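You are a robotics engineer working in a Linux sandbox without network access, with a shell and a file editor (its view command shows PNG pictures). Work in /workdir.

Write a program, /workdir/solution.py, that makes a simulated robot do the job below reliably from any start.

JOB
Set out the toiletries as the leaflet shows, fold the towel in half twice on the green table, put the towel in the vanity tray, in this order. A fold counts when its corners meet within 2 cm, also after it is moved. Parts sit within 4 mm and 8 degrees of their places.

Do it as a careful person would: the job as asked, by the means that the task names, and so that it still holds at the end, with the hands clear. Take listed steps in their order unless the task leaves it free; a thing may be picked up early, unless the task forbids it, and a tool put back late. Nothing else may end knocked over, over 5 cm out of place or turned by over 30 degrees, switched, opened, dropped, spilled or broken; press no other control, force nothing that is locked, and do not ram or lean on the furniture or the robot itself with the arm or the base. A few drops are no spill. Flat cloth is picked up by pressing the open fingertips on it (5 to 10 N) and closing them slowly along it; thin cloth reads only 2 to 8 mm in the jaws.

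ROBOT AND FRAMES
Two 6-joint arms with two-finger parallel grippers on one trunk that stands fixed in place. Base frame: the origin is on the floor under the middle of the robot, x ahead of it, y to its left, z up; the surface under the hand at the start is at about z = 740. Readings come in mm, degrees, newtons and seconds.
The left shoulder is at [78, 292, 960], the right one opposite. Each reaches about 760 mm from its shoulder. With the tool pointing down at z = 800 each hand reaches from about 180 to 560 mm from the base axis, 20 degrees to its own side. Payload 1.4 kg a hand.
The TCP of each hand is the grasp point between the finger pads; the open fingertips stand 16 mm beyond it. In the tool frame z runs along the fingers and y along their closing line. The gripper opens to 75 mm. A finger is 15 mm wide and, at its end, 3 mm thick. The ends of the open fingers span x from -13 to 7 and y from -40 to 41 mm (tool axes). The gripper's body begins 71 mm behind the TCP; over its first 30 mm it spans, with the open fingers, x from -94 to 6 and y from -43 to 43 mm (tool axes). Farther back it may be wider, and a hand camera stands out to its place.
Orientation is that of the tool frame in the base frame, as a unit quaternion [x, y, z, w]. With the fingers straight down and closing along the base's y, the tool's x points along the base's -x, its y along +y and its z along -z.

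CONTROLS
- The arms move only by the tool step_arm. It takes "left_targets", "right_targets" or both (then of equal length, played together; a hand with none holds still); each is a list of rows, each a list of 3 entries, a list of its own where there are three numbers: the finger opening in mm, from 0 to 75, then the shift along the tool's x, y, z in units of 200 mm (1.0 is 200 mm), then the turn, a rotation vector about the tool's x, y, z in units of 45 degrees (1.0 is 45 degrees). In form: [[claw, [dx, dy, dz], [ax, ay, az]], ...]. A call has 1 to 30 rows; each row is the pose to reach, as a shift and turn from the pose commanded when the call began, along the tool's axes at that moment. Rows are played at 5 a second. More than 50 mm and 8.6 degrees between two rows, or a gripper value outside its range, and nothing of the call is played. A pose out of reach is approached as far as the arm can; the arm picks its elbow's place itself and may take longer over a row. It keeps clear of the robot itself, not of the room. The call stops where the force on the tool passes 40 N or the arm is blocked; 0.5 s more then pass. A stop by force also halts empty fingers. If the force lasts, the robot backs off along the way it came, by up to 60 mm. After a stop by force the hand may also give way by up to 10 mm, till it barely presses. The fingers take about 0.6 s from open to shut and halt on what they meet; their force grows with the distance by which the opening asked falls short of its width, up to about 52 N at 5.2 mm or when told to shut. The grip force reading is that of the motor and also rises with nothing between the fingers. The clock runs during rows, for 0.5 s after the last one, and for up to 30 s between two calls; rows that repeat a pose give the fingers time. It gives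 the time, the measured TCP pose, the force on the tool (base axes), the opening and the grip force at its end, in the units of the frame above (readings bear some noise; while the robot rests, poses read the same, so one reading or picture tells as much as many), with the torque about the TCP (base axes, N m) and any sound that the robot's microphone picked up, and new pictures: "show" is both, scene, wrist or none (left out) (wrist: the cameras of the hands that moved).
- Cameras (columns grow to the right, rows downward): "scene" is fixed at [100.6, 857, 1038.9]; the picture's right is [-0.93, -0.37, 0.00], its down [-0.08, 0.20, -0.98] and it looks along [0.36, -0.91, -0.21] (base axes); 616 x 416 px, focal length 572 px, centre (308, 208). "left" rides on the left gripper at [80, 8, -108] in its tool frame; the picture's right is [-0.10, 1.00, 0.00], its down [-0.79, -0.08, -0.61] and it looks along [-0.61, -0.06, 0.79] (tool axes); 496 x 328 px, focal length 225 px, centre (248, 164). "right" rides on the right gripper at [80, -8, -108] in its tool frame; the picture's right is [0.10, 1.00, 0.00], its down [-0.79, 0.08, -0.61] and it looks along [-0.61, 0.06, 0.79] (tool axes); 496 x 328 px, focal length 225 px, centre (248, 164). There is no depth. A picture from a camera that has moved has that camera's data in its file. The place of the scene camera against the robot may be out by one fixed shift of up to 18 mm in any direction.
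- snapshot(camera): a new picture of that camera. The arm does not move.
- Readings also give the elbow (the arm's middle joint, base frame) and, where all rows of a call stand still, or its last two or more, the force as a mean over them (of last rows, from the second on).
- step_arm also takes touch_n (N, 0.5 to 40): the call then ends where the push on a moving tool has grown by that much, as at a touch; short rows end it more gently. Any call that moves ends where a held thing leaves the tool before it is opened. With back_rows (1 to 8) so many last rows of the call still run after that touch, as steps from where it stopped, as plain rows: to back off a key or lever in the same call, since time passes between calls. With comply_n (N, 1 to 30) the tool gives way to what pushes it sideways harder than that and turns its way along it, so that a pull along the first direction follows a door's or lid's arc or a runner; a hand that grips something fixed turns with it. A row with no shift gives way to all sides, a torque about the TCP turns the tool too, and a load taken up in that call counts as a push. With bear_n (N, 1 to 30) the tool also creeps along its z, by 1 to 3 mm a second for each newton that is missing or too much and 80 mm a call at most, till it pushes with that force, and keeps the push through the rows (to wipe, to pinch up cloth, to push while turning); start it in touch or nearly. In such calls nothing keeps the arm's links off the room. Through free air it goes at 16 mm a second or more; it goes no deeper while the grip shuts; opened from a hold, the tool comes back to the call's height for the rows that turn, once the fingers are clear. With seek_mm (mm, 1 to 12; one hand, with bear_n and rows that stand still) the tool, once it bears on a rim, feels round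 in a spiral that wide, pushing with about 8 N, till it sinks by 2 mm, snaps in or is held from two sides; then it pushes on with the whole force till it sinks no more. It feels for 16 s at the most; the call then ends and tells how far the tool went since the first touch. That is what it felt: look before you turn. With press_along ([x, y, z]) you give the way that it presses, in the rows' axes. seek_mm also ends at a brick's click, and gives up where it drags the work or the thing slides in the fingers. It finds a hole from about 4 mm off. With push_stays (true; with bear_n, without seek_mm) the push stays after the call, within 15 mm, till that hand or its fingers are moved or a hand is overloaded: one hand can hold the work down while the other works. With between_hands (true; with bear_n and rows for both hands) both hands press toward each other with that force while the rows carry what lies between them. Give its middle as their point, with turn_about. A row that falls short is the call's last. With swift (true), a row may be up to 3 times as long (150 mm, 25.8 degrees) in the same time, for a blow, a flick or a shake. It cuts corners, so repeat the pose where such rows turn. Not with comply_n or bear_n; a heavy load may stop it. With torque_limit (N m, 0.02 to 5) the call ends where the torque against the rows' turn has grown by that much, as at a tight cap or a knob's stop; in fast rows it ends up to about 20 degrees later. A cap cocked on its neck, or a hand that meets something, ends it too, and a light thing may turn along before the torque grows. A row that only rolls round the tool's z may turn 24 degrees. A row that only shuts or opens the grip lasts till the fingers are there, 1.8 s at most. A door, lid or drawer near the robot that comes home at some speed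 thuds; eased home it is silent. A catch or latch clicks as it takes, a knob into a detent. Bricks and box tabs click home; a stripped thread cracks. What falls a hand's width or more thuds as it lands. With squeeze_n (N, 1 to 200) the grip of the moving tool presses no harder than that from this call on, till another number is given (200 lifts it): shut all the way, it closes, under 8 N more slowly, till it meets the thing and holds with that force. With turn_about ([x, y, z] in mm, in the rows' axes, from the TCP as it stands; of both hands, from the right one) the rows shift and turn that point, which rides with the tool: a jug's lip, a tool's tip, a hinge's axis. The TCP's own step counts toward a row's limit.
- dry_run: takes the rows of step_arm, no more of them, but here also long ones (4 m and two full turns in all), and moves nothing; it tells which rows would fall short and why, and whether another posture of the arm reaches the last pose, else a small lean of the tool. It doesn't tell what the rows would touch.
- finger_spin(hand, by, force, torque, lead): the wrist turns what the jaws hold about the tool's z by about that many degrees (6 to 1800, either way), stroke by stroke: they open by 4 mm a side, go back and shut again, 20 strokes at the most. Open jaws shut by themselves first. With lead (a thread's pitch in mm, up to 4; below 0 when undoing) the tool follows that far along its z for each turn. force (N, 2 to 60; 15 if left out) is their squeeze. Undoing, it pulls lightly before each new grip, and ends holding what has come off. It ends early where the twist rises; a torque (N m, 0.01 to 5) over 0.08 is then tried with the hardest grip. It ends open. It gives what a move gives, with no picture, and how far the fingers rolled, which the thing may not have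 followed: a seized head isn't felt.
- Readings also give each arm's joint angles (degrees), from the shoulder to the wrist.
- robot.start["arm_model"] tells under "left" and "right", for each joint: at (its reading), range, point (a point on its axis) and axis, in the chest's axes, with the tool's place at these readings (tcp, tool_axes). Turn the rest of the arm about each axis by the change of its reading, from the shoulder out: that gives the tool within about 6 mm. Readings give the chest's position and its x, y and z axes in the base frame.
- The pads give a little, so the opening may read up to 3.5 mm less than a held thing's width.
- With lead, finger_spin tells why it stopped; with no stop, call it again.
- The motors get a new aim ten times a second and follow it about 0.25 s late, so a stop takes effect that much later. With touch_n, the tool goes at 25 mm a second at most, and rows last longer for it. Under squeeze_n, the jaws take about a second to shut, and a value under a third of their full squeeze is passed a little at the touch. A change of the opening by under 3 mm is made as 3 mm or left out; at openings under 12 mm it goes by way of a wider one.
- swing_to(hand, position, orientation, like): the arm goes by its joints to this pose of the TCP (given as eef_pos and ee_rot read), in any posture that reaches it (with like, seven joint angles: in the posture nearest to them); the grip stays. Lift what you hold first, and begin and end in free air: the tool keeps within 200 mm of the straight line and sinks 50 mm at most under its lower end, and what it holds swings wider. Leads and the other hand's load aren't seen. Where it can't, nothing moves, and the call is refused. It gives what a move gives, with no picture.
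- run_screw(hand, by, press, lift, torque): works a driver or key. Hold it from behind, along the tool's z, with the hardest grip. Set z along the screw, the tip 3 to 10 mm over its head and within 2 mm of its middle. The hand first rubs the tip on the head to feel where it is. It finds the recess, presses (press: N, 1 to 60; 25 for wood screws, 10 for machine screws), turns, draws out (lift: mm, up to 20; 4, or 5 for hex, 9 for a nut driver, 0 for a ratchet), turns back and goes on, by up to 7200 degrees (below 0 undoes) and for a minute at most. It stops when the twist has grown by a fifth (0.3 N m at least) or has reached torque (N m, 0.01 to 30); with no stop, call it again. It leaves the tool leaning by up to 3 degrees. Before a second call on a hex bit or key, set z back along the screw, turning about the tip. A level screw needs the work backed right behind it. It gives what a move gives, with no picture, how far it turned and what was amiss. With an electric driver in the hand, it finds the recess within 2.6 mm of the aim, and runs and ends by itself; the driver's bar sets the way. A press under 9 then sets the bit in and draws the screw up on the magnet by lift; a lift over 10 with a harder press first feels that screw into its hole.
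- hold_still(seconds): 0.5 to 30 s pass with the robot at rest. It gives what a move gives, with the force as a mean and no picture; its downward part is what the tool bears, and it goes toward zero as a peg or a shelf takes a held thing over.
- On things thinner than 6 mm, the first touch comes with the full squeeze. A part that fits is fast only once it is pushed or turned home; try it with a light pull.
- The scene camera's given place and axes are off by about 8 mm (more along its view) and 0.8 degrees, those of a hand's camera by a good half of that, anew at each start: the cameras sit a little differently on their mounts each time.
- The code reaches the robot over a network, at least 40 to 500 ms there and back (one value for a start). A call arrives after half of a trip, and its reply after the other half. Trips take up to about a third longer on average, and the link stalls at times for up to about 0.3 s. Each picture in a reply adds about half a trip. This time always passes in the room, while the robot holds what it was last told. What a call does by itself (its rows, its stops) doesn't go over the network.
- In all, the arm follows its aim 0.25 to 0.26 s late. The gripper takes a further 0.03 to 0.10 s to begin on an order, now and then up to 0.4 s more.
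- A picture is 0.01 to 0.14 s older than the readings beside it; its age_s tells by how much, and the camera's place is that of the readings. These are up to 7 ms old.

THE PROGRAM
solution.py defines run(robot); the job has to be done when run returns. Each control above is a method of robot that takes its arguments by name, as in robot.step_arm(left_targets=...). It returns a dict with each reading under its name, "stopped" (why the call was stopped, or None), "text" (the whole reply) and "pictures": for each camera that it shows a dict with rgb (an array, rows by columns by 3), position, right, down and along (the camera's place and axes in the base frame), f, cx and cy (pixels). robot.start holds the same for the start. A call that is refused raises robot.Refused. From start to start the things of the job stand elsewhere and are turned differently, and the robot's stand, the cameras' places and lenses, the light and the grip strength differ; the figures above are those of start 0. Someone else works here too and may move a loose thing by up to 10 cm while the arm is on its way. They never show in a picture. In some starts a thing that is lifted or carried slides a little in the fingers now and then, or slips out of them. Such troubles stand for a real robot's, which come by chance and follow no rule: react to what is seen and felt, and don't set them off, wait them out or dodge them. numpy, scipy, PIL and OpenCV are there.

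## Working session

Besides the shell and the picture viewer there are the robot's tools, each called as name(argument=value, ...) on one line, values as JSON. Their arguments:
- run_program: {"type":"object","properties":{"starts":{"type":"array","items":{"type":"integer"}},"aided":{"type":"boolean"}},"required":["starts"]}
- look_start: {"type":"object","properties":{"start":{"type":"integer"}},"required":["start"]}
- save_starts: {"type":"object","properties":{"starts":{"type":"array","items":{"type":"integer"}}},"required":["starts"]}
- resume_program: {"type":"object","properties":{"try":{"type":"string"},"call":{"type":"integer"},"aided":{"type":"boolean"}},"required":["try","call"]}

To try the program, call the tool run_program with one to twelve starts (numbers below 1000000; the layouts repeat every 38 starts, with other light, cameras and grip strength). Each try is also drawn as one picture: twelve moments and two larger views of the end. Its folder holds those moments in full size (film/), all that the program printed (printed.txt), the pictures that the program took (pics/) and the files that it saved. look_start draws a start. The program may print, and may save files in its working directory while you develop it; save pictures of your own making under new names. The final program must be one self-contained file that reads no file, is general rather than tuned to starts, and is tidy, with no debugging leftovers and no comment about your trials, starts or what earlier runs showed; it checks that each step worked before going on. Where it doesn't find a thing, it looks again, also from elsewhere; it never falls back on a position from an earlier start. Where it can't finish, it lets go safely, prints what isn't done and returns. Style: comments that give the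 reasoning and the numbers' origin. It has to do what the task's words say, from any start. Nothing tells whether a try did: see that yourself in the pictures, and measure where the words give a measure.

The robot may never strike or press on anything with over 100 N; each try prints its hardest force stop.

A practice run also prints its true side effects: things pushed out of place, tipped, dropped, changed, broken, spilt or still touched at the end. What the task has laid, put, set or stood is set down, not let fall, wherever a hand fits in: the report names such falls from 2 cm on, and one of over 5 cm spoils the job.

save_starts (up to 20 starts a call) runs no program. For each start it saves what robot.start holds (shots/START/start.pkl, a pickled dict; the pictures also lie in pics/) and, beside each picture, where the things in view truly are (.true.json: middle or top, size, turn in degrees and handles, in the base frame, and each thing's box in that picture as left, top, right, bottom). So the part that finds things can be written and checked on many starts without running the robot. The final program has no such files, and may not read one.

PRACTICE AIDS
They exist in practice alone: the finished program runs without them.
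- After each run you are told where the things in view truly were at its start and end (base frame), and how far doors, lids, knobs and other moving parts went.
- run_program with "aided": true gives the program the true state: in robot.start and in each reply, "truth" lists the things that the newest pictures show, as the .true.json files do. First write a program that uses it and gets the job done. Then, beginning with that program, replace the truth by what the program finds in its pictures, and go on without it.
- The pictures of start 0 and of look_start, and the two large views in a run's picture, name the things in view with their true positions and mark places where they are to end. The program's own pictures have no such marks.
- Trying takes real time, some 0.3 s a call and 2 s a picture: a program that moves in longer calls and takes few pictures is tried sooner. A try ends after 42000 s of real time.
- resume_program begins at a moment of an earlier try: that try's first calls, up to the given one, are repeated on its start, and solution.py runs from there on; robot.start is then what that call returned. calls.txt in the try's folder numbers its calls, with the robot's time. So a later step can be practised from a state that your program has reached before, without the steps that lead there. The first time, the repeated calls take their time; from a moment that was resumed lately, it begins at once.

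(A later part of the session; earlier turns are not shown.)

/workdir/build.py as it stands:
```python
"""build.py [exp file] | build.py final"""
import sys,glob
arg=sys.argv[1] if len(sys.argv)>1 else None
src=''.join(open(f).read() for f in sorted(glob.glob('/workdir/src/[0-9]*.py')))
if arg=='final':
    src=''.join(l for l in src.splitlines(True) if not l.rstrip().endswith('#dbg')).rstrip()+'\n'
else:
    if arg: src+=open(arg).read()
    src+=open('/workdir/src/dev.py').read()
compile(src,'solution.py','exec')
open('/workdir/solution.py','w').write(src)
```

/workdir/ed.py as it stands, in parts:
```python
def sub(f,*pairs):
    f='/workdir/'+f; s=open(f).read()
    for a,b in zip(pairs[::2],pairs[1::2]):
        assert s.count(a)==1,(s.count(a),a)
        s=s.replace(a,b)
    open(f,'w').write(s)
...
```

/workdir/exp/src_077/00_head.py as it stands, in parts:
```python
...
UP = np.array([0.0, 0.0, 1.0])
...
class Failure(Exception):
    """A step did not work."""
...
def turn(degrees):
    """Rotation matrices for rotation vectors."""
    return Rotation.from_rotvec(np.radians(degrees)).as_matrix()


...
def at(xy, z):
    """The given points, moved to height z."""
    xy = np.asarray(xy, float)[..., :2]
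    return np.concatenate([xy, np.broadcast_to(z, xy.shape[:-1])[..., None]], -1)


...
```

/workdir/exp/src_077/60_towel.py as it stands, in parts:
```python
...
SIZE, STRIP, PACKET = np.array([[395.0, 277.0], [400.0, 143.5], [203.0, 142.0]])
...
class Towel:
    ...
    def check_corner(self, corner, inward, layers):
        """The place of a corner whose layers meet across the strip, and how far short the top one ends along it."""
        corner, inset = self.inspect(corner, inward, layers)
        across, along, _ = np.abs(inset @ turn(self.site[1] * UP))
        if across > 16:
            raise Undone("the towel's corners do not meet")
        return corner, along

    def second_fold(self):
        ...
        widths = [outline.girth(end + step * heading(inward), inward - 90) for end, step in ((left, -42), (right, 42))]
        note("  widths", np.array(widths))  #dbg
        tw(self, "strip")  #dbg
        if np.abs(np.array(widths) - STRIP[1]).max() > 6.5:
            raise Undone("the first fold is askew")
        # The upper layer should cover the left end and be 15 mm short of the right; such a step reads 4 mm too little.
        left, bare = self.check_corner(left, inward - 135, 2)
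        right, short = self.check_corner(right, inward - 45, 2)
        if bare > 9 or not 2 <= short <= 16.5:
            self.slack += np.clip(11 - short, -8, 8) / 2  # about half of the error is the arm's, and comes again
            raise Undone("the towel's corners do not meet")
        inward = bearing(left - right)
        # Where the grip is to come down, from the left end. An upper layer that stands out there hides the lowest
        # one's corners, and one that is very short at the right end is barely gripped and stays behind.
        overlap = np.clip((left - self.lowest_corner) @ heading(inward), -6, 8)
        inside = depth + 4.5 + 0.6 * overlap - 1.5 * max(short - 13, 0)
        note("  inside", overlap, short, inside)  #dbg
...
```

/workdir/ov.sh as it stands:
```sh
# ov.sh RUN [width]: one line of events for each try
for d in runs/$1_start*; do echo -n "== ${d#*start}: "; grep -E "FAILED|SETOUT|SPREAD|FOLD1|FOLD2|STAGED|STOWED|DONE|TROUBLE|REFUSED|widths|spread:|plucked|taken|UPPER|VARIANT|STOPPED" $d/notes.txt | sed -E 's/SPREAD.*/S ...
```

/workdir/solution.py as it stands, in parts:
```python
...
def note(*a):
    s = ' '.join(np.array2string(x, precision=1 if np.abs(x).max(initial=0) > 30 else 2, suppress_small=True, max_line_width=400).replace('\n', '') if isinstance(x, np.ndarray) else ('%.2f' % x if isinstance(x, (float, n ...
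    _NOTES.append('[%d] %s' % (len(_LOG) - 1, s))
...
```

```bash
cd /workdir && for s in 1200 1201 1204 1205 1206 1211; do echo $s $(grep swing_to runs/078_start$s/calls.txt | awk '{print $1":"$2}' | tr '\n' ' '); done; python3 - <<'E'
from PIL import Image
a=[Image.open(f'/workdir/runs/078_start{s}/film.png').crop((0,0,1280,600)) for s in (1204,1205)]
m=Image.new('RGB',(1280,1200)); m.paste(a[0],(0,0)); m.paste(a[1],(0,600)); m.save('/tmp/a.png')
E
```

```text
1200 1:0.9 2:2.0
1201 1:1.3 2:2.2
1204 1:0.8 2:1.7 504:891.4 505:892.3
1205 1:0.9 2:2.0 134:231.0 381:693.2 382:694.3
1206 1:1.4 2:2.4
1211 1:0.9 2:1.9
```

View /tmp/a.png

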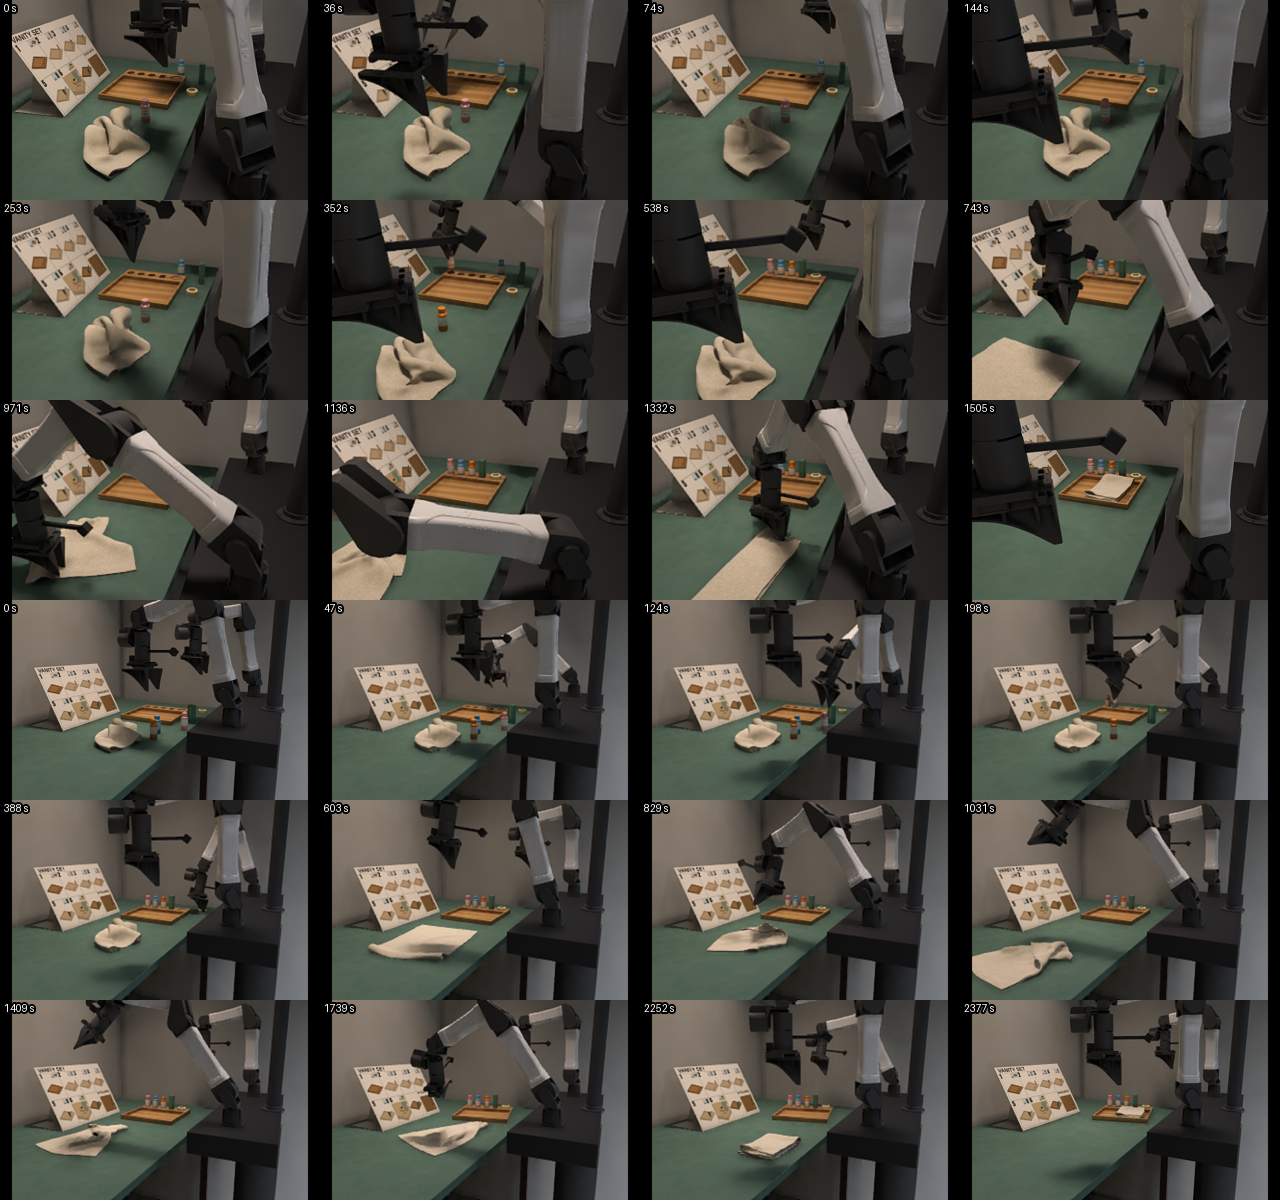

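```bash
cd /workdir && for d in runs/07[1-7]_*; do grep -B1 STOWED $d/notes.txt | grep "] packet" | tail -1; done | sed 's/.*\[\(.*\)\]$/\1/' | python3 -c "
import sys,numpy as np
A=np.array([l.split() for l in sys.stdin],float); print(len(A),A.mean(0),A.std(0),A.min(0),A.max(0))"; grep -n "check_packet" -A8 src/60_towel.py | tail -12; tail -8 src/60_towel.py
```

```text
80 [200.97875 147.89625] [4.48028162 3.37132925] [191.6 139.8] [210.6 155.3]
272-                note("FAILED", done, failure)  #dbg
273-                self.set_down()
--
713:    def check_packet(self):
714-        size, _ = self.find_packet()
715-        if (size > PACKET + 13).any() or (size < PACKET - 24).any():  # a half that overshoots makes it larger
716-            raise Undone("the second fold is askew")
717-        if self.check_corner(self.middle + turn(self.axis * UP) @ at(size / 2, 0.0), self.axis - 135, 4)[1] > 21:
718-            raise Undone("the towel's corners do not meet")
719-        self.room.look_at_tray()
720-
721-    def stow(self):
            hold.let_go(last + 180, 0.4)
            self.middle, self.axis = end + 70 * heading(last), last
            size, rim = self.find_packet()
        pk(self, "STOWED", "scene")  #dbg
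        if (np.abs(rim[:, :2]) > TRAY_HALF + 10).any():
            raise Failure("the towel is not all in the tray")
```

```bash
cd /workdir && python3 - <<'E'
from ed import *
sub('src/60_towel.py',
"not 2 <= short <= 16.5:","not 5.5 <= short <= 16.5:",
"""        if self.check_corner(self.middle + turn(self.axis * UP) @ at(size / 2, 0.0), self.axis - 135, 4)[1] > 21:
""","""        # The corners must meet within 20 mm, and the reading is good to about 2.
        if self.check_corner(self.middle + turn(self.axis * UP) @ at(size / 2, 0.0), self.axis - 135, 4)[1] > 17.5:
""",
"""            raise Failure("the towel is not all in the tray")
""","""            raise Failure("the towel is not all in the tray")
        if (size > PACKET + 20).any():
            raise Failure("the towel's layers have shifted on the way into the tray")
""")
E
python3 build.py
```

```text
(no output)
```

run_program(starts=[1212,1213,1214,1215,1216,1217,1218,1219,1220,1221,1222,1235], aided=true)

```text
start 1212: the program ran to its end; ended at 2789 s after 1603 calls; force stops 0; side effects: none; picture: runs/085_start1212/film.png
truly, at the start (base frame, mm): lotion bottle middle [498.0, 31.0, 779.0], turned -170.0 degrees; mouthwash bottle middle [346.0, 171.0, 779.0], turned -61.0 degrees; bath gel bottle middle [416.0, 131.0, 779.0], turned 146.0 degrees; dental kit middle [448.0, 84.0, 785.0], turned 20.0 degrees; wrapped soap middle [630.0, -22.0, 750.0], turned -7.0 degrees; towel middle [227.0, 544.0, 760.0], its own corners [[207.0, 569.0, 743.0], [317.0, 527.0, 743.0], [287.0, 434.0, 745.0], [108.0, 564.0, 743.0]], 31% lying open; green table top [431.0, 530.0, 740.0], turned -45.0 degrees; vanity tray middle [562.0, 244.0, 752.0], turned -45.0 degrees; leaflet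 middle [693.0, 540.0, 873.0], turned -50.0 degrees
truly, at the end (base frame, mm): lotion bottle middle [714.0, 250.0, 787.0], turned 151.0 degrees; mouthwash bottle middle [679.0, 213.0, 787.0], turned -11.0 degrees; bath gel bottle middle [643.0, 178.0, 787.0], turned -175.0 degrees; dental kit middle [608.0, 142.0, 793.0], turned 135.0 degrees; wrapped soap middle [565.0, 99.0, 768.0], turned 40.0 degrees; towel middle [515.0, 240.0, 759.0], its own corners [[403.0, 263.0, 749.0], [405.0, 256.0, 770.0], [403.0, 269.0, 761.0], [405.0, 260.0, 755.0]], 26% lying open; green table top [431.0, 530.0, 740.0], turned -45.0 degrees; vanity tray top [538.0, 268.0, 746.0], turned -45.0 degrees

start 1213: the program ran to its end; ended at 1128 s after 667 calls; force stops 0; side effects: none; picture: runs/085_start1213/film.png
truly, at the start (base frame, mm): lotion bottle middle [468.0, -318.0, 779.0], turned 162.0 degrees; mouthwash bottle middle [342.0, -114.0, 779.0], turned 21.0 degrees; bath gel bottle middle [355.0, 53.0, 779.0], turned -141.0 degrees; dental kit middle [432.0, 57.0, 785.0], turned 46.0 degrees; wrapped soap middle [332.0, -245.0, 750.0], turned -83.0 degrees; towel middle [448.0, 294.0, 761.0], its own corners [[448.0, 334.0, 743.0], [525.0, 232.0, 743.0], [462.0, 184.0, 751.0], [349.0, 374.0, 743.0]], 28% lying open; green table top [630.0, 170.0, 740.0], turned -90.0 degrees; vanity tray top [520.0, -91.0, 746.0], turned -90.0 degrees; vanity tray middle [520.0, -125.0, 752.0], turned -90.0 degrees
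truly, at the end (base frame, mm): lotion bottle middle [629.0, -228.0, 787.0], turned 160.0 degrees; mouthwash bottle middle [581.0, -228.0, 787.0], turned 0.0 degrees; bath gel bottle middle [529.0, -228.0, 787.0], turned -157.0 degrees; dental kit middle [481.0, -229.0, 793.0], turned -91.0 degrees; wrapped soap middle [420.0, -229.0, 768.0], turned -98.0 degrees; towel middle [477.0, -101.0, 760.0], its own corners [[410.0, -8.0, 750.0], [414.0, -16.0, 773.0], [416.0, 0.0, 762.0], [410.0, -8.0, 755.0]], 25% lying open; green table top [630.0, 170.0, 740.0], turned -90.0 degrees; vanity tray top [520.0, -91.0, 746.0], turned -90.0 degrees; vanity tray middle [520.0, -125.0, 752.0], turned -90.0 degrees

start 1214: the program ran to its end; ended at 962 s after 577 calls; force stops 0; side effects: none; picture: runs/085_start1214/film.png
truly, at the start (base frame, mm): lotion bottle middle [565.0, 117.0, 779.0], turned -154.0 degrees; mouthwash bottle middle [439.0, 0.0, 779.0], turned -74.0 degrees; bath gel bottle middle [440.0, 117.0, 779.0], turned -169.0 degrees; dental kit middle [474.0, -355.0, 785.0], turned -162.0 degrees; wrapped soap middle [431.0, -202.0, 750.0], turned 60.0 degrees; towel middle [560.0, 332.0, 761.0], its own corners [[561.0, 367.0, 743.0], [618.0, 254.0, 744.0], [551.0, 223.0, 774.0], [471.0, 428.0, 743.0]], 28% lying open; green table top [730.0, 170.0, 740.0], turned -90.0 degrees; vanity tray top [620.0, -91.0, 746.0], turned -90.0 degrees
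truly, at the end (base frame, mm): lotion bottle middle [731.0, -229.0, 787.0], turned 176.0 degrees; mouthwash bottle middle [681.0, -228.0, 787.0], turned -106.0 degrees; bath gel bottle middle [629.0, -228.0, 787.0], turned 137.0 degrees; dental kit middle [581.0, -228.0, 793.0], turned -91.0 degrees; wrapped soap middle [519.0, -229.0, 768.0], turned 46.0 degrees; towel middle [577.0, -101.0, 760.0], its own corners [[509.0, -9.0, 749.0], [509.0, -15.0, 771.0], [513.0, -4.0, 760.0], [511.0, -7.0, 755.0]], 25% lying open; green table top [730.0, 170.0, 740.0], turned -90.0 degrees; vanity tray top [620.0, -91.0, 746.0], turned -90.0 degrees

start 1215: the program ran to its end; ended at 845 s after 492 calls; force stops 0; side effects: none; picture: runs/085_start1215/film.png
truly, at the start (base frame, mm): lotion bottle middle [378.0, 153.0, 779.0], turned 120.0 degrees; mouthwash bottle middle [480.0, 79.0, 779.0], turned -18.0 degrees; bath gel bottle middle [318.0, -22.0, 779.0], turned 179.0 degrees; dental kit middle [314.0, -119.0, 785.0], turned -113.0 degrees; wrapped soap middle [319.0, -251.0, 750.0], turned -123.0 degrees; towel middle [481.0, 334.0, 761.0], its own corners [[477.0, 370.0, 743.0], [559.0, 271.0, 743.0], [507.0, 224.0, 750.0], [376.0, 407.0, 743.0]], 28% lying open; green table top [630.0, 170.0, 740.0], turned -90.0 degrees; vanity tray top [520.0, -91.0, 746.0], turned -90.0 degrees; vanity tray middle [520.0, -125.0, 752.0], turned -90.0 degrees
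truly, at the end (base frame, mm): lotion bottle middle [629.0, -228.0, 787.0], turned 72.0 degrees; mouthwash bottle middle [581.0, -227.0, 787.0], turned -48.0 degrees; bath gel bottle middle [529.0, -229.0, 787.0], turned 137.0 degrees; dental kit middle [480.0, -229.0, 793.0], turned -90.0 degrees; wrapped soap middle [419.0, -230.0, 768.0], turned -167.0 degrees; towel middle [479.0, -99.0, 760.0], its own corners [[415.0, -5.0, 750.0], [415.0, -11.0, 774.0], [418.0, 1.0, 762.0], [416.0, -4.0, 756.0]], 25% lying open; green table top [630.0, 170.0, 740.0], turned -90.0 degrees; vanity tray top [520.0, -91.0, 746.0], turned -90.0 degrees; vanity tray middle [520.0, -125.0, 752.0], turned -90.0 degrees

start 1216: the program ran to its end; ended at 1039 s after 562 calls; force stops 0; side effects: none; picture: runs/085_start1216/film.png
truly, at the start (base frame, mm): lotion bottle middle [371.0, 185.0, 779.0], turned 177.0 degrees; mouthwash bottle middle [467.0, 154.0, 779.0], turned 16.0 degrees; bath gel bottle middle [321.0, -171.0, 779.0], turned -171.0 degrees; dental kit middle [473.0, -358.0, 785.0], turned 52.0 degrees; wrapped soap middle [318.0, 3.0, 750.0], turned -2.0 degrees; towel middle [483.0, 265.0, 760.0], its own corners [[502.0, 305.0, 743.0], [526.0, 184.0, 744.0], [438.0, 149.0, 744.0], [431.0, 386.0, 743.0]], 31% lying open; green table top [630.0, 170.0, 740.0], turned -90.0 degrees; vanity tray top [520.0, -91.0, 746.0], turned -90.0 degrees; vanity tray middle [520.0, -125.0, 752.0], turned -90.0 degrees
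truly, at the end (base frame, mm): lotion bottle middle [629.0, -227.0, 787.0], turned 113.0 degrees; mouthwash bottle middle [581.0, -228.0, 787.0], turned -16.0 degrees; bath gel bottle middle [531.0, -229.0, 787.0], turned 161.0 degrees; dental kit middle [479.0, -228.0, 793.0], turned 90.0 degrees; wrapped soap middle [420.0, -229.0, 768.0], turned -63.0 degrees; towel middle [485.0, -95.0, 759.0], its own corners [[422.0, 2.0, 749.0], [415.0, -11.0, 768.0], [419.0, 4.0, 763.0], [421.0, 1.0, 755.0]], 26% lying open; green table top [630.0, 170.0, 740.0], turned -90.0 degrees; vanity tray top [520.0, -91.0, 746.0], turned -90.0 degrees; vanity tray middle [520.0, -125.0, 752.0], turned -90.0 degrees

start 1217: the program ran to its end; ended at 964 s after 477 calls; force stops 0; side effects: none; picture: runs/085_start1217/film.png
truly, at the start (base frame, mm): lotion bottle middle [430.0, 69.0, 779.0], turned 90.0 degrees; mouthwash bottle middle [443.0, -75.0, 779.0], turned 164.0 degrees; bath gel bottle middle [449.0, -278.0, 779.0], turned 85.0 degrees; dental kit middle [400.0, -147.0, 785.0], turned -89.0 degrees; wrapped soap middle [543.0, -404.0, 750.0], turned -158.0 degrees; towel middle [536.0, 372.0, 762.0], its own corners [[544.0, 408.0, 743.0], [600.0, 292.0, 743.0], [539.0, 264.0, 770.0], [454.0, 470.0, 743.0]], 30% lying open; green table top [730.0, 170.0, 740.0], turned -90.0 degrees; vanity tray top [620.0, -91.0, 746.0], turned -90.0 degrees; vanity tray middle [620.0, -125.0, 752.0], turned -90.0 degrees
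truly, at the end (base frame, mm): lotion bottle middle [731.0, -228.0, 787.0], turned 46.0 degrees; mouthwash bottle middle [679.0, -228.0, 787.0], turned 134.0 degrees; bath gel bottle middle [631.0, -227.0, 787.0], turned 99.0 degrees; dental kit middle [579.0, -229.0, 793.0], turned -90.0 degrees; wrapped soap middle [520.0, -229.0, 768.0], turned -156.0 degrees; towel middle [578.0, -98.0, 759.0], its own corners [[510.0, -5.0, 749.0], [513.0, -10.0, 769.0], [515.0, 2.0, 761.0], [510.0, -5.0, 755.0]], 25% lying open; green table top [730.0, 170.0, 740.0], turned -90.0 degrees; vanity tray top [620.0, -91.0, 746.0], turned -90.0 degrees

start 1218: the program ran to its end; ended at 775 s after 503 calls; force stops 0; side effects: none; picture: runs/085_start1218/film.png
truly, at the start (base frame, mm): lotion bottle middle [329.0, -387.0, 779.0], turned 47.0 degrees; mouthwash bottle middle [305.0, 117.0, 779.0], turned 123.0 degrees; bath gel bottle middle [391.0, 57.0, 779.0], turned -28.0 degrees; dental kit middle [236.0, -207.0, 785.0], turned 74.0 degrees; wrapped soap middle [214.0, -274.0, 750.0], turned -172.0 degrees; towel middle [309.0, 242.0, 759.0], its own corners [[315.0, 272.0, 743.0], [362.0, 170.0, 744.0], [271.0, 117.0, 743.0], [235.0, 356.0, 743.0]], 32% lying open; green table top [530.0, 120.0, 740.0], turned -90.0 degrees; vanity tray top [420.0, -141.0, 746.0], turned -90.0 degrees; vanity tray middle [420.0, -175.0, 752.0], turned -90.0 degrees; leaflet middle [695.0, -27.0, 873.0], turned -86.0 degrees
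truly, at the end (base frame, mm): lotion bottle middle [529.0, -278.0, 787.0], turned 60.0 degrees; mouthwash bottle middle [481.0, -279.0, 787.0], turned 60.0 degrees; bath gel bottle middle [429.0, -278.0, 787.0], turned -68.0 degrees; dental kit middle [380.0, -279.0, 793.0], turned 89.0 degrees; wrapped soap middle [319.0, -279.0, 768.0], turned -141.0 degrees; towel middle [388.0, -146.0, 759.0], its own corners [[327.0, -49.0, 752.0], [319.0, -56.0, 772.0], [326.0, -47.0, 764.0], [330.0, -50.0, 758.0]], 26% lying open; green table top [530.0, 120.0, 740.0], turned -90.0 degrees; vanity tray top [420.0, -141.0, 746.0], turned -90.0 degrees; vanity tray middle [420.0, -175.0, 752.0], turned -90.0 degrees

start 1219: the program ran to its end; ended at 824 s after 446 calls; force stops 0; side effects: none; picture: runs/085_start1219/film.png
truly, at the start (base frame, mm): lotion bottle middle [403.0, 119.0, 779.0], turned -58.0 degrees; mouthwash bottle middle [442.0, -349.0, 779.0], turned -98.0 degrees; bath gel bottle middle [524.0, 89.0, 779.0], turned -15.0 degrees; dental kit middle [383.0, -205.0, 785.0], turned 98.0 degrees; wrapped soap middle [372.0, -386.0, 750.0], turned 74.0 degrees; towel middle [537.0, 314.0, 761.0], its own corners [[525.0, 342.0, 743.0], [629.0, 270.0, 743.0], [586.0, 215.0, 754.0], [420.0, 358.0, 743.0]], 29% lying open; vanity tray top [570.0, -141.0, 746.0], turned -90.0 degrees; vanity tray middle [570.0, -175.0, 752.0], turned -90.0 degrees
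truly, at the end (base frame, mm): lotion bottle middle [680.0, -279.0, 787.0], turned -104.0 degrees; mouthwash bottle middle [630.0, -277.0, 787.0], turned -90.0 degrees; bath gel bottle middle [579.0, -278.0, 787.0], turned -61.0 degrees; dental kit middle [531.0, -279.0, 793.0], turned 91.0 degrees; wrapped soap middle [469.0, -279.0, 768.0], turned 94.0 degrees; towel middle [530.0, -149.0, 760.0], its own corners [[466.0, -56.0, 749.0], [466.0, -62.0, 769.0], [469.0, -46.0, 763.0], [467.0, -53.0, 754.0]], 26% lying open; green table top [680.0, 120.0, 740.0], turned -90.0 degrees; vanity tray top [570.0, -141.0, 746.0], turned -90.0 degrees; vanity tray middle [570.0, -175.0, 752.0], turned -90.0 degrees

start 1220: the program ran to its end; ended at 810 s after 454 calls; force stops 0; side effects: none; picture: runs/085_start1220/film.png
truly, at the start (base frame, mm): lotion bottle middle [428.0, -17.0, 779.0], turned 111.0 degrees; mouthwash bottle middle [376.0, -220.0, 779.0], turned -85.0 degrees; bath gel bottle middle [363.0, -148.0, 779.0], turned -58.0 degrees; dental kit middle [375.0, 35.0, 785.0], turned 71.0 degrees; wrapped soap middle [450.0, -449.0, 750.0], turned -15.0 degrees; towel middle [557.0, 177.0, 761.0], its own corners [[560.0, 204.0, 742.0], [613.0, 96.0, 744.0], [534.0, 76.0, 773.0], [476.0, 278.0, 743.0]], 28% lying open; green table top [680.0, 70.0, 740.0], turned -90.0 degrees; vanity tray top [570.0, -191.0, 746.0], turned -90.0 degrees; vanity tray middle [570.0, -225.0, 752.0], turned -90.0 degrees
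truly, at the end (base frame, mm): lotion bottle middle [679.0, -329.0, 787.0], turned 29.0 degrees; mouthwash bottle middle [631.0, -328.0, 787.0], turned -98.0 degrees; bath gel bottle middle [581.0, -329.0, 787.0], turned -86.0 degrees; dental kit middle [530.0, -329.0, 793.0], turned 90.0 degrees; wrapped soap middle [469.0, -329.0, 768.0], turned 7.0 degrees; towel middle [529.0, -198.0, 759.0], its own corners [[461.0, -105.0, 749.0], [462.0, -112.0, 772.0], [463.0, -99.0, 761.0], [462.0, -104.0, 755.0]], 25% lying open; green table top [680.0, 70.0, 740.0], turned -90.0 degrees; vanity tray top [570.0, -191.0, 746.0], turned -90.0 degrees; vanity tray middle [570.0, -225.0, 752.0], turned -90.0 degrees

start 1221: the program ran to its end; ended at 824 s after 495 calls; force stops 0; side effects: none; picture: runs/085_start1221/film.png
truly, at the start (base frame, mm): lotion bottle middle [373.0, -16.0, 779.0], turned 157.0 degrees; mouthwash bottle middle [424.0, 128.0, 779.0], turned 86.0 degrees; bath gel bottle middle [393.0, -82.0, 779.0], turned 153.0 degrees; dental kit middle [385.0, -136.0, 785.0], turned -83.0 degrees; wrapped soap middle [479.0, -381.0, 750.0], turned -97.0 degrees; towel middle [518.0, 202.0, 762.0], its own corners [[519.0, 236.0, 743.0], [584.0, 131.0, 744.0], [510.0, 98.0, 772.0], [426.0, 290.0, 743.0]], 28% lying open; green table top [680.0, 120.0, 740.0], turned -90.0 degrees; vanity tray top [570.0, -141.0, 746.0], turned -90.0 degrees; vanity tray middle [570.0, -175.0, 752.0], turned -90.0 degrees
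truly, at the end (base frame, mm): lotion bottle middle [680.0, -278.0, 787.0], turned 143.0 degrees; mouthwash bottle middle [631.0, -277.0, 787.0], turned 40.0 degrees; bath gel bottle middle [579.0, -279.0, 787.0], turned -136.0 degrees; dental kit middle [531.0, -279.0, 793.0], turned -91.0 degrees; wrapped soap middle [470.0, -279.0, 768.0], turned -90.0 degrees; towel middle [534.0, -150.0, 760.0], its own corners [[475.0, -53.0, 749.0], [472.0, -64.0, 771.0], [469.0, -50.0, 763.0], [476.0, -53.0, 755.0]], 25% lying open; green table top [680.0, 120.0, 740.0], turned -90.0 degrees; vanity tray top [570.0, -141.0, 746.0], turned -90.0 degrees; vanity tray middle [570.0, -175.0, 752.0], turned -90.0 degrees

start 1222: the program ran to its end; ended at 1020 s after 635 calls; force stops 0; side effects: none; picture: runs/085_start1222/film.png
truly, at the start (base frame, mm): lotion bottle middle [419.0, 54.0, 779.0], turned 118.0 degrees; mouthwash bottle middle [395.0, -52.0, 779.0], turned 39.0 degrees; bath gel bottle middle [389.0, -157.0, 779.0], turned 139.0 degrees; dental kit middle [361.0, -311.0, 785.0], turned 155.0 degrees; wrapped soap middle [481.0, -402.0, 750.0], turned -109.0 degrees; towel middle [566.0, 309.0, 762.0], its own corners [[571.0, 336.0, 743.0], [628.0, 226.0, 743.0], [555.0, 202.0, 773.0], [486.0, 399.0, 743.0]], 28% lying open; green table top [680.0, 120.0, 740.0], turned -90.0 degrees; vanity tray top [570.0, -141.0, 746.0], turned -90.0 degrees; vanity tray middle [570.0, -175.0, 752.0], turned -90.0 degrees
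truly, at the end (base frame, mm): lotion bottle middle [680.0, -278.0, 787.0], turned 68.0 degrees; mouthwash bottle middle [629.0, -278.0, 787.0], turned 7.0 degrees; bath gel bottle middle [580.0, -279.0, 787.0], turned 115.0 degrees; dental kit middle [530.0, -279.0, 793.0], turned 90.0 degrees; wrapped soap middle [470.0, -279.0, 768.0], turned -97.0 degrees; towel middle [532.0, -147.0, 759.0], its own corners [[467.0, -52.0, 749.0], [463.0, -63.0, 768.0], [465.0, -49.0, 760.0], [466.0, -52.0, 755.0]], 26% lying open; green table top [680.0, 120.0, 740.0], turned -90.0 degrees; vanity tray top [570.0, -141.0, 746.0], turned -90.0 degrees; vanity tray middle [570.0, -175.0, 752.0], turned -90.0 degrees

start 1235: the program ran to its end; ended at 952 s after 560 calls; force stops 0; side effects: none; picture: runs/085_start1235/film.png
truly, at the start (base frame, mm): lotion bottle middle [235.0, 246.0, 779.0], turned -159.0 degrees; mouthwash bottle middle [397.0, 119.0, 779.0], turned -100.0 degrees; bath gel bottle middle [389.0, 295.0, 779.0], turned -135.0 degrees; dental kit middle [433.0, 67.0, 785.0], turned -46.0 degrees; wrapped soap middle [536.0, -25.0, 750.0], turned -45.0 degrees; towel middle [313.0, 524.0, 761.0], its own corners [[291.0, 548.0, 743.0], [411.0, 520.0, 744.0], [382.0, 442.0, 765.0], [192.0, 518.0, 743.0]], 29% lying open; green table top [467.0, 495.0, 740.0], turned -45.0 degrees; vanity tray top [573.0, 233.0, 746.0], turned -45.0 degrees; leaflet middle [669.0, 507.0, 873.0], turned -48.0 degrees
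truly, at the end (base frame, mm): lotion bottle middle [749.0, 212.0, 787.0], turned -145.0 degrees; mouthwash bottle middle [713.0, 177.0, 787.0], turned -77.0 degrees; bath gel bottle middle [678.0, 141.0, 787.0], turned -128.0 degrees; dental kit middle [642.0, 105.0, 793.0], turned -45.0 degrees; wrapped soap middle [601.0, 65.0, 768.0], turned -13.0 degrees; towel middle [550.0, 207.0, 759.0], its own corners [[435.0, 230.0, 749.0], [448.0, 231.0, 777.0], [438.0, 236.0, 769.0], [439.0, 231.0, 760.0]], 26% lying open; green table top [467.0, 495.0, 740.0], turned -45.0 degrees; vanity tray top [573.0, 232.0, 746.0], turned -45.0 degrees; leaflet middle [669.0, 507.0, 873.0], turned -48.0 degrees
```

```bash
cd /workdir; r=$(ls -d runs/*_start1222 | tail -1 | cut -c6-8); bash ov.sh $r 330; python3 an8.py $r
```

```text
== 1212: [271] SETOUT [502] taken [708] SPREAD [724] STOPPED (right hand): the held thing left the tool [726] FAILED 0 (right hand): the held thing left the tool [1192] SPREAD [1216] FAILED 0 edge is not where it should be [1459] SPREAD [1487] FOLD1 [1, 21] [1500] widths [143.1 142.3] [1524] FOLD2 [13] [1569] STAGED 13 [1596] STOWED 13 [
== 1213: [136] STOPPED (right hand): the held thing left the tool [140] TROUBLE (right hand): the held thing left the tool [280] SETOUT [409] taken [477] SPREAD [488] FAILED 0 the towel is not in the fingers [520] SPREAD [549] FOLD1 [4, 13] [563] widths [142.6 142.5] [587] FOLD2 [14] [634] STAGED 14 [660] STOWED 16 [667] DONE 
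== 1214: [293] SETOUT [436] SPREAD [465] FOLD1 [3, 12] [475] widths [141.2 141.4] [499] FOLD2 [12] [546] STAGED 12 [570] STOWED 11 [577] DONE 
== 1215: [222] SETOUT [348] SPREAD [376] FOLD1 [4, 13] [389] widths [139.8 142.3] [413] FOLD2 [12] [458] STAGED 12 [485] STOWED 12 [492] DONE 
== 1216: [139] STOPPED (right hand): the held thing left the tool [143] TROUBLE (right hand): the held thing left the tool [264] SETOUT [413] SPREAD [441] FOLD1 [3, 13] [454] widths [141.2 140.4] [478] FOLD2 [16] [528] STAGED 16 [555] STOWED 15 [562] DONE 
== 1217: [220] SETOUT [327] SPREAD [356] FOLD1 [5, 14] [366] widths [141. 143.3] [390] FOLD2 [13] [440] STAGED 13 [470] STOWED 12 [477] DONE 
== 1218: [258] SETOUT [359] SPREAD [387] FOLD1 [2, 19] [400] widths [142.7 142.4] [424] FOLD2 [12] [470] STAGED 11 [496] STOWED 12 [503] DONE 
== 1219: [217] SETOUT [300] SPREAD [328] FOLD1 [6, 13] [342] widths [140.4 145.4] [366] FOLD2 [16] [412] STAGED 16 [439] STOWED 16 [446] DONE 
== 1220: [230] SETOUT [303] SPREAD [331] FOLD1 [2, 16] [344] widths [145.1 143.4] [368] FOLD2 [13] [414] STAGED 13 [447] STOWED 13 [454] DONE 
== 1221: [248] SETOUT [356] SPREAD [384] FOLD1 [4, 16] [394] widths [142.4 146. ] [418] FOLD2 [11] [465] STAGED 12 [488] STOWED 14 [495] DONE 
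== 1222: [233] SETOUT [392] SPREAD [403] STOPPED (right hand): the held thing left the tool [406] FAILED 0 the towel is not in the fingers [437] SPREAD [465] FOLD1 [3, 8] [475] widths [141.1 141.4] [481] FAILED 1 corners do not meet [488] UPPER [523] FOLD1 [1, 15] [533] widths [142.6 143.7] [557] FOLD2 [14] [601] STAGED 13 [628] STOWED 1
== 1235: [258] TROUBLE the soap cannot be brought to its well [314] SETOUT [419] SPREAD [447] FOLD1 [2, 21] [460] widths [142.6 144.9] [484] FOLD2 [13] [527] STAGED 12 [553] STOWED 13 [560] DONE 
085_start1212 [-1 -1 -3 20] [-1 -1  1 12  1  1] 13 [-1 -4  4  4 -3 -6] 12
085_start1213 [-2  3 -4 12] [-1  3  2 12  4 -2] 14 [ 0  0  6  8  4 -8] 16
085_start1214 [ 0  3 -1 12] [ 0  4  2  9 -2 -2] 11 [ 2  2  4  5  0 -6] 11
085_start1215 [ 0  4 -3 13] [ 0  4 -1  8 -1 -4] 12 [ 1  1  3  6  0 -6] 12
085_start1216 [-2  1  1 13] [ -3   2  -5   6  -4 -10] 16 [ -1  -1  -3   2  -7 -13] 15
085_start1217 [-1  5  0 14] [-1  5  3 13  1  0] 13 [ 0  0  5  7  3 -5] 12
085_start1218 [ 2  2 -2 19] [ 1  1 -4  6 -8 -6] 12 [ 3 -1 -1  2 -8 -7] 12
085_start1219 [ 1  6 -4 12] [ 0  7  0 15  0 -1] 16 [ 1  3  3 10  0 -6] 16
085_start1220 [-1  2 -3 16] [-1  2 -2  8 -2 -5] 13 [ 1  1  2  6  1 -7] 13
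085_start1221 [ 0  4 -5 15] [ 0  4 -8  5 -3 -5] 11 [  1   0  -6   3  -3 -11] 14
085_start1222 [-1  0 -3 15] [-1  0 -4  5 -3 -9] 14 [ -1   0  -2   3  -4 -11] 14
085_start1235 [ 2 -1 -6 20] [ 1  1  1  2 11 -5] 12 [ 4 -2  6  2 10 -8] 12
[-0.2  2.3 -2.8 15.1 -0.5  2.7 -1.2  8.4 -0.5 -4.  13.3  0.8 -0.1  1.8  4.8 -0.6 -7.8 13.6]
[1.3 2.2 1.9 2.9 1.  2.2 3.2 3.7 4.5 3.2 1.5 1.5 1.8 3.7 2.5 4.7 2.4 1.6]
```

```bash
cd /workdir; diff -r src exp/src_077; python3 an23.py 085 | head -14; for s in 1212 1235; do grep -A14 "] FOLD1" runs/085_start$s/notes.txt | tail -15 | cut -c1-170; grep -B8 "] FOLD1" runs/085_start$s/notes.txt | tail -9 | cut -c1-170; done
```

```text
diff -r src/60_towel.py exp/src_077/60_towel.py
672c672
<         if bare > 9 or not 5.5 <= short <= 16.5:
---
>         if bare > 9 or not 2 <= short <= 16.5:
717,718c717
<         # The corners must meet within 20 mm, and the reading is good to about 2.
<         if self.check_corner(self.middle + turn(self.axis * UP) @ at(size / 2, 0.0), self.axis - 135, 4)[1] > 17.5:
---
>         if self.check_corner(self.middle + turn(self.axis * UP) @ at(size / 2, 0.0), self.axis - 135, 4)[1] > 21:
759,760d757
<         if (size > PACKET + 20).any():
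<             raise Failure("the towel's layers have shifted on the way into the tray")
short    8 bare  1 | true right  15 left   0 | L3-L4  14 L4  -9 read  17 final  14 085_start1222
short    8 bare  0 | true right  12 left   3 | L3-L4  11 L4  -2 read  10 final  11 085_start1214
short    9 bare  2 | true right  13 left   1 | L3-L4  16 L4 -10 read  15 final  15 085_start1216
short    9 bare  0 | true right  14 left   5 | L3-L4  13 L4   0 read  12 final  12 085_start1217
short   11 bare  0 | true right  12 left   3 | L3-L4  14 L4  -2 read  12 final  16 085_start1213
short   13 bare  0 | true right  16 left   2 | L3-L4  13 L4  -5 read  13 final  13 085_start1220
short   13 bare  0 | true right  20 left  -1 | L3-L4   7 L4  -5 read  12 final  13 085_start1235
short   13 bare  0 | true right  12 left   6 | L3-L4  16 L4  -1 read  13 final  16 085_start1219
short   13 bare  0 | true right  13 left   4 | L3-L4  12 L4  -4 read  12 final  12 085_start1215
short   14 bare  0 | true right  20 left  -1 | L3-L4  11 L4   1 read  16 final  13 085_start1212
short   15 bare  1 | true right  15 left   4 | L3-L4  10 L4  -5 read  10 final  14 085_start1221
short   16 bare  0 | true right  19 left   2 | L3-L4  12 L4  -6 read  10 final  12 085_start1218
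0 5 0 [nan nan nan nan nan nan nan nan] [nan nan nan nan nan nan nan nan]
5 8 1 [ 7.89  1.08 15.    0.   14.   -9.   16.99 14.  ] [0. 0. 0. 0. 0. 0. 0. 0.]
[1487] FOLD1 [[-15,192,3],[-13,-202,3],[-16,-182,14],[-16,191,15]]   D [1, 21]
[1500] shot 3 cover 0.54 [[120. 642. 743.] [257. 273. 743.] [247. 291. 754.] [120. 641. 755.]] 0.52
[1500]   widths [143.1 142.3]
[1500] strip [[-15,192,3],[-13,-202,3],[-16,-182,14],[-16,191,15]]   D [1, 21]
[1503]   corner left [115.1 647.9 742.8] -25.50 [0.83 1.  ]
[1503]   inset 2 [8.48 3.   0.  ] True
[1506]   corner left [254.2 269.7 742.8] 64.50 [0.83 1.  ]
[1506]   inset 2 [-1.07 15.    0.  ] True
[1506]   inside -6.00 14.46 26.70
[1514]   pinch left [ 2.49  0.04 -0.12] gap 3.90 [ 3.4 -2.2  5.1] pitch 0 felt -0.68
[1515] pinched [[-15,192,3],[-3,-197,11],[-17,-181,18],[-16,191,15]] tips [[31,-172,7]] D [1, 22]
[1517]   led left [ 1.54 -1.46 -0.12] [0 0 0] gap 3.90
[1519] over [[-15,192,3],[7,-65,77],[-2,-46,73],[0,-1,12]] tips [[33,145,73]] D [66]
[1520]   led left [ 1.1  -0.23  1.45] [0 0 0] gap 3.90
[1521] down [[-15,193,3],[21,-34,47],[5,-1,33],[-1,-1,7]] tips [[32,178,28]] D [40]
[1478]   led left [ 1.51 -0.96 -1.65] [0 0 0] gap 2.30
[1478]   led right [ 4.41 -1.41  0.95] [ 0 50  0] gap 2.30
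[1482]   corner left [110.8 656.2 742.8] -27.40 [0.85 1.  ]
[1482]   corner right [251.7 272.  742.8] 62.60 [0.79 1.  ]
[1483] coming back [[-14,193,3],[-16,-199,3],[54,-190,80],[56,186,85]] tips [[57,177,80],[60,-179,81]] D [70, 71]
[1484]   led left [ 2.66 -0.73 -0.17] [0 0 0] gap 2.30
[1484]   led right [ 1.32 -0.19  2.02] [ 0 55  0] gap 2.30
[1484] down [[-14,192,3],[-16,-200,3],[-2,-171,16],[-1,192,26]] tips [[-2,185,20],[-3,-157,19]] D [13, 32]
[1487] FOLD1 [[-15,192,3],[-13,-202,3],[-16,-182,14],[-16,191,15]]   D [1, 21]
[447] FOLD1 [[-13,200,3],[-5,-198,3],[-11,-178,6],[-11,199,15]]   D [2, 21]
[460] shot 3 cover 0.53 [[178. 614. 743.] [289. 231. 743.] [278. 249. 746.] [180. 614. 755.]] 0.53
[460]   widths [142.6 144.9]
[460] strip [[-13,200,3],[-5,-198,3],[-11,-178,6],[-11,199,15]]   D [2, 21]
[463]   corner left [174.5 618.6 742.8] -29.70 [0.83 1.  ]
[463]   inset 2 [7.67 2.27 0.  ] True
[466]   corner left [286.4 230.7 742.8] 59.10 [0.8 1. ]
[466]   inset 2 [-3.69 12.46  0.  ] True
[466]   inside -5.28 13.00 29.33
[474]   pinch left [ 1.68  4.18 -0.33] gap 4.60 [ 1.1 -3.3  5.5] pitch 0 felt -0.99
[475] pinched [[-13,200,3],[8,-192,6],[-11,-175,3],[-11,199,15]] tips [[36,-167,7]] D [2, 26]
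[477]   led left [-1.05 -1.26 -1.2 ] [0 0 0] gap 4.90
[479] over [[-13,200,3],[9,118,64],[-13,145,60],[-11,199,15]] tips [[36,149,71]] D [55, 2, 35, 54]
[480]   led left [-0.03 -0.81  1.14] [0 0 0] gap 4.90
[481] down [[-13,200,3],[49,-48,33],[2,-3,23],[1,1,8]] tips [[36,184,28]] D [69]
[438]   led left [ 0.84 -2.49 -2.16] [0 0 0] gap 2.40
[438]   led right [ 2.69  2.06 -0.65] [ 0 45  0] gap 2.40
[442]   corner left [170.9 623.1 742.8] -31.20 [0.87 1.  ]
[442]   corner right [280.6 237.1 742.8] 63.80 [0.86 1.  ]
[443] coming back [[-10,200,3],[-6,-196,3],[48,-203,75],[57,181,80]] tips [[56,176,76],[58,-176,81]] D [70, 54]
[444]   led left [ 2.03 -0.77 -1.04] [0 0 0] gap 2.40
[444]   led right [3.07 0.64 2.86] [ 0 45  0] gap 2.40
[444] down [[-12,199,3],[-6,-196,3],[-6,-175,18],[1,196,20]] tips [[-1,192,16],[6,-149,23]] D [14, 21]
[447] FOLD1 [[-13,200,3],[-5,-198,3],[-11,-178,6],[-11,199,15]]   D [2, 21]/workdir/an23.py:21: RuntimeWarning: Mean of empty slice.
  k=(R[:,0]>=lo)&(R[:,0]<hi); print(lo,hi,k.sum(),R[k].mean(0),R[k].std(0))
numpy/_core/_methods.py:136: RuntimeWarning: invalid value encountered in divide
  ret = um.true_divide(
numpy/_core/_methods.py:222: RuntimeWarning: Degrees of freedom <= 0 for slice
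  ret = _var(a, axis=axis, dtype=dtype, out=out, ddof=ddof,
numpy/_core/_methods.py:180: RuntimeWarning: invalid value encountered in divide
  arrmean = um.true_divide(arrmean, div, out=arrmean,
numpy/_core/_methods.py:211: RuntimeWarning: invalid value encountered in divide
  ret = um.true_divide(
```

```bash
cd /workdir && rm -rf exp/src_086 && cp -r src exp/src_086 && python3 build.py final && awk 'length>120' solution.py | wc -l; grep -c "dbg\|note(\|truth\|pickle" solution.py; cp solution.py exp/final_086.txt; md5sum solution.py
```

```text
0
0
d01cb31842ea0184d435cb4ccdc87860  solution.py
```

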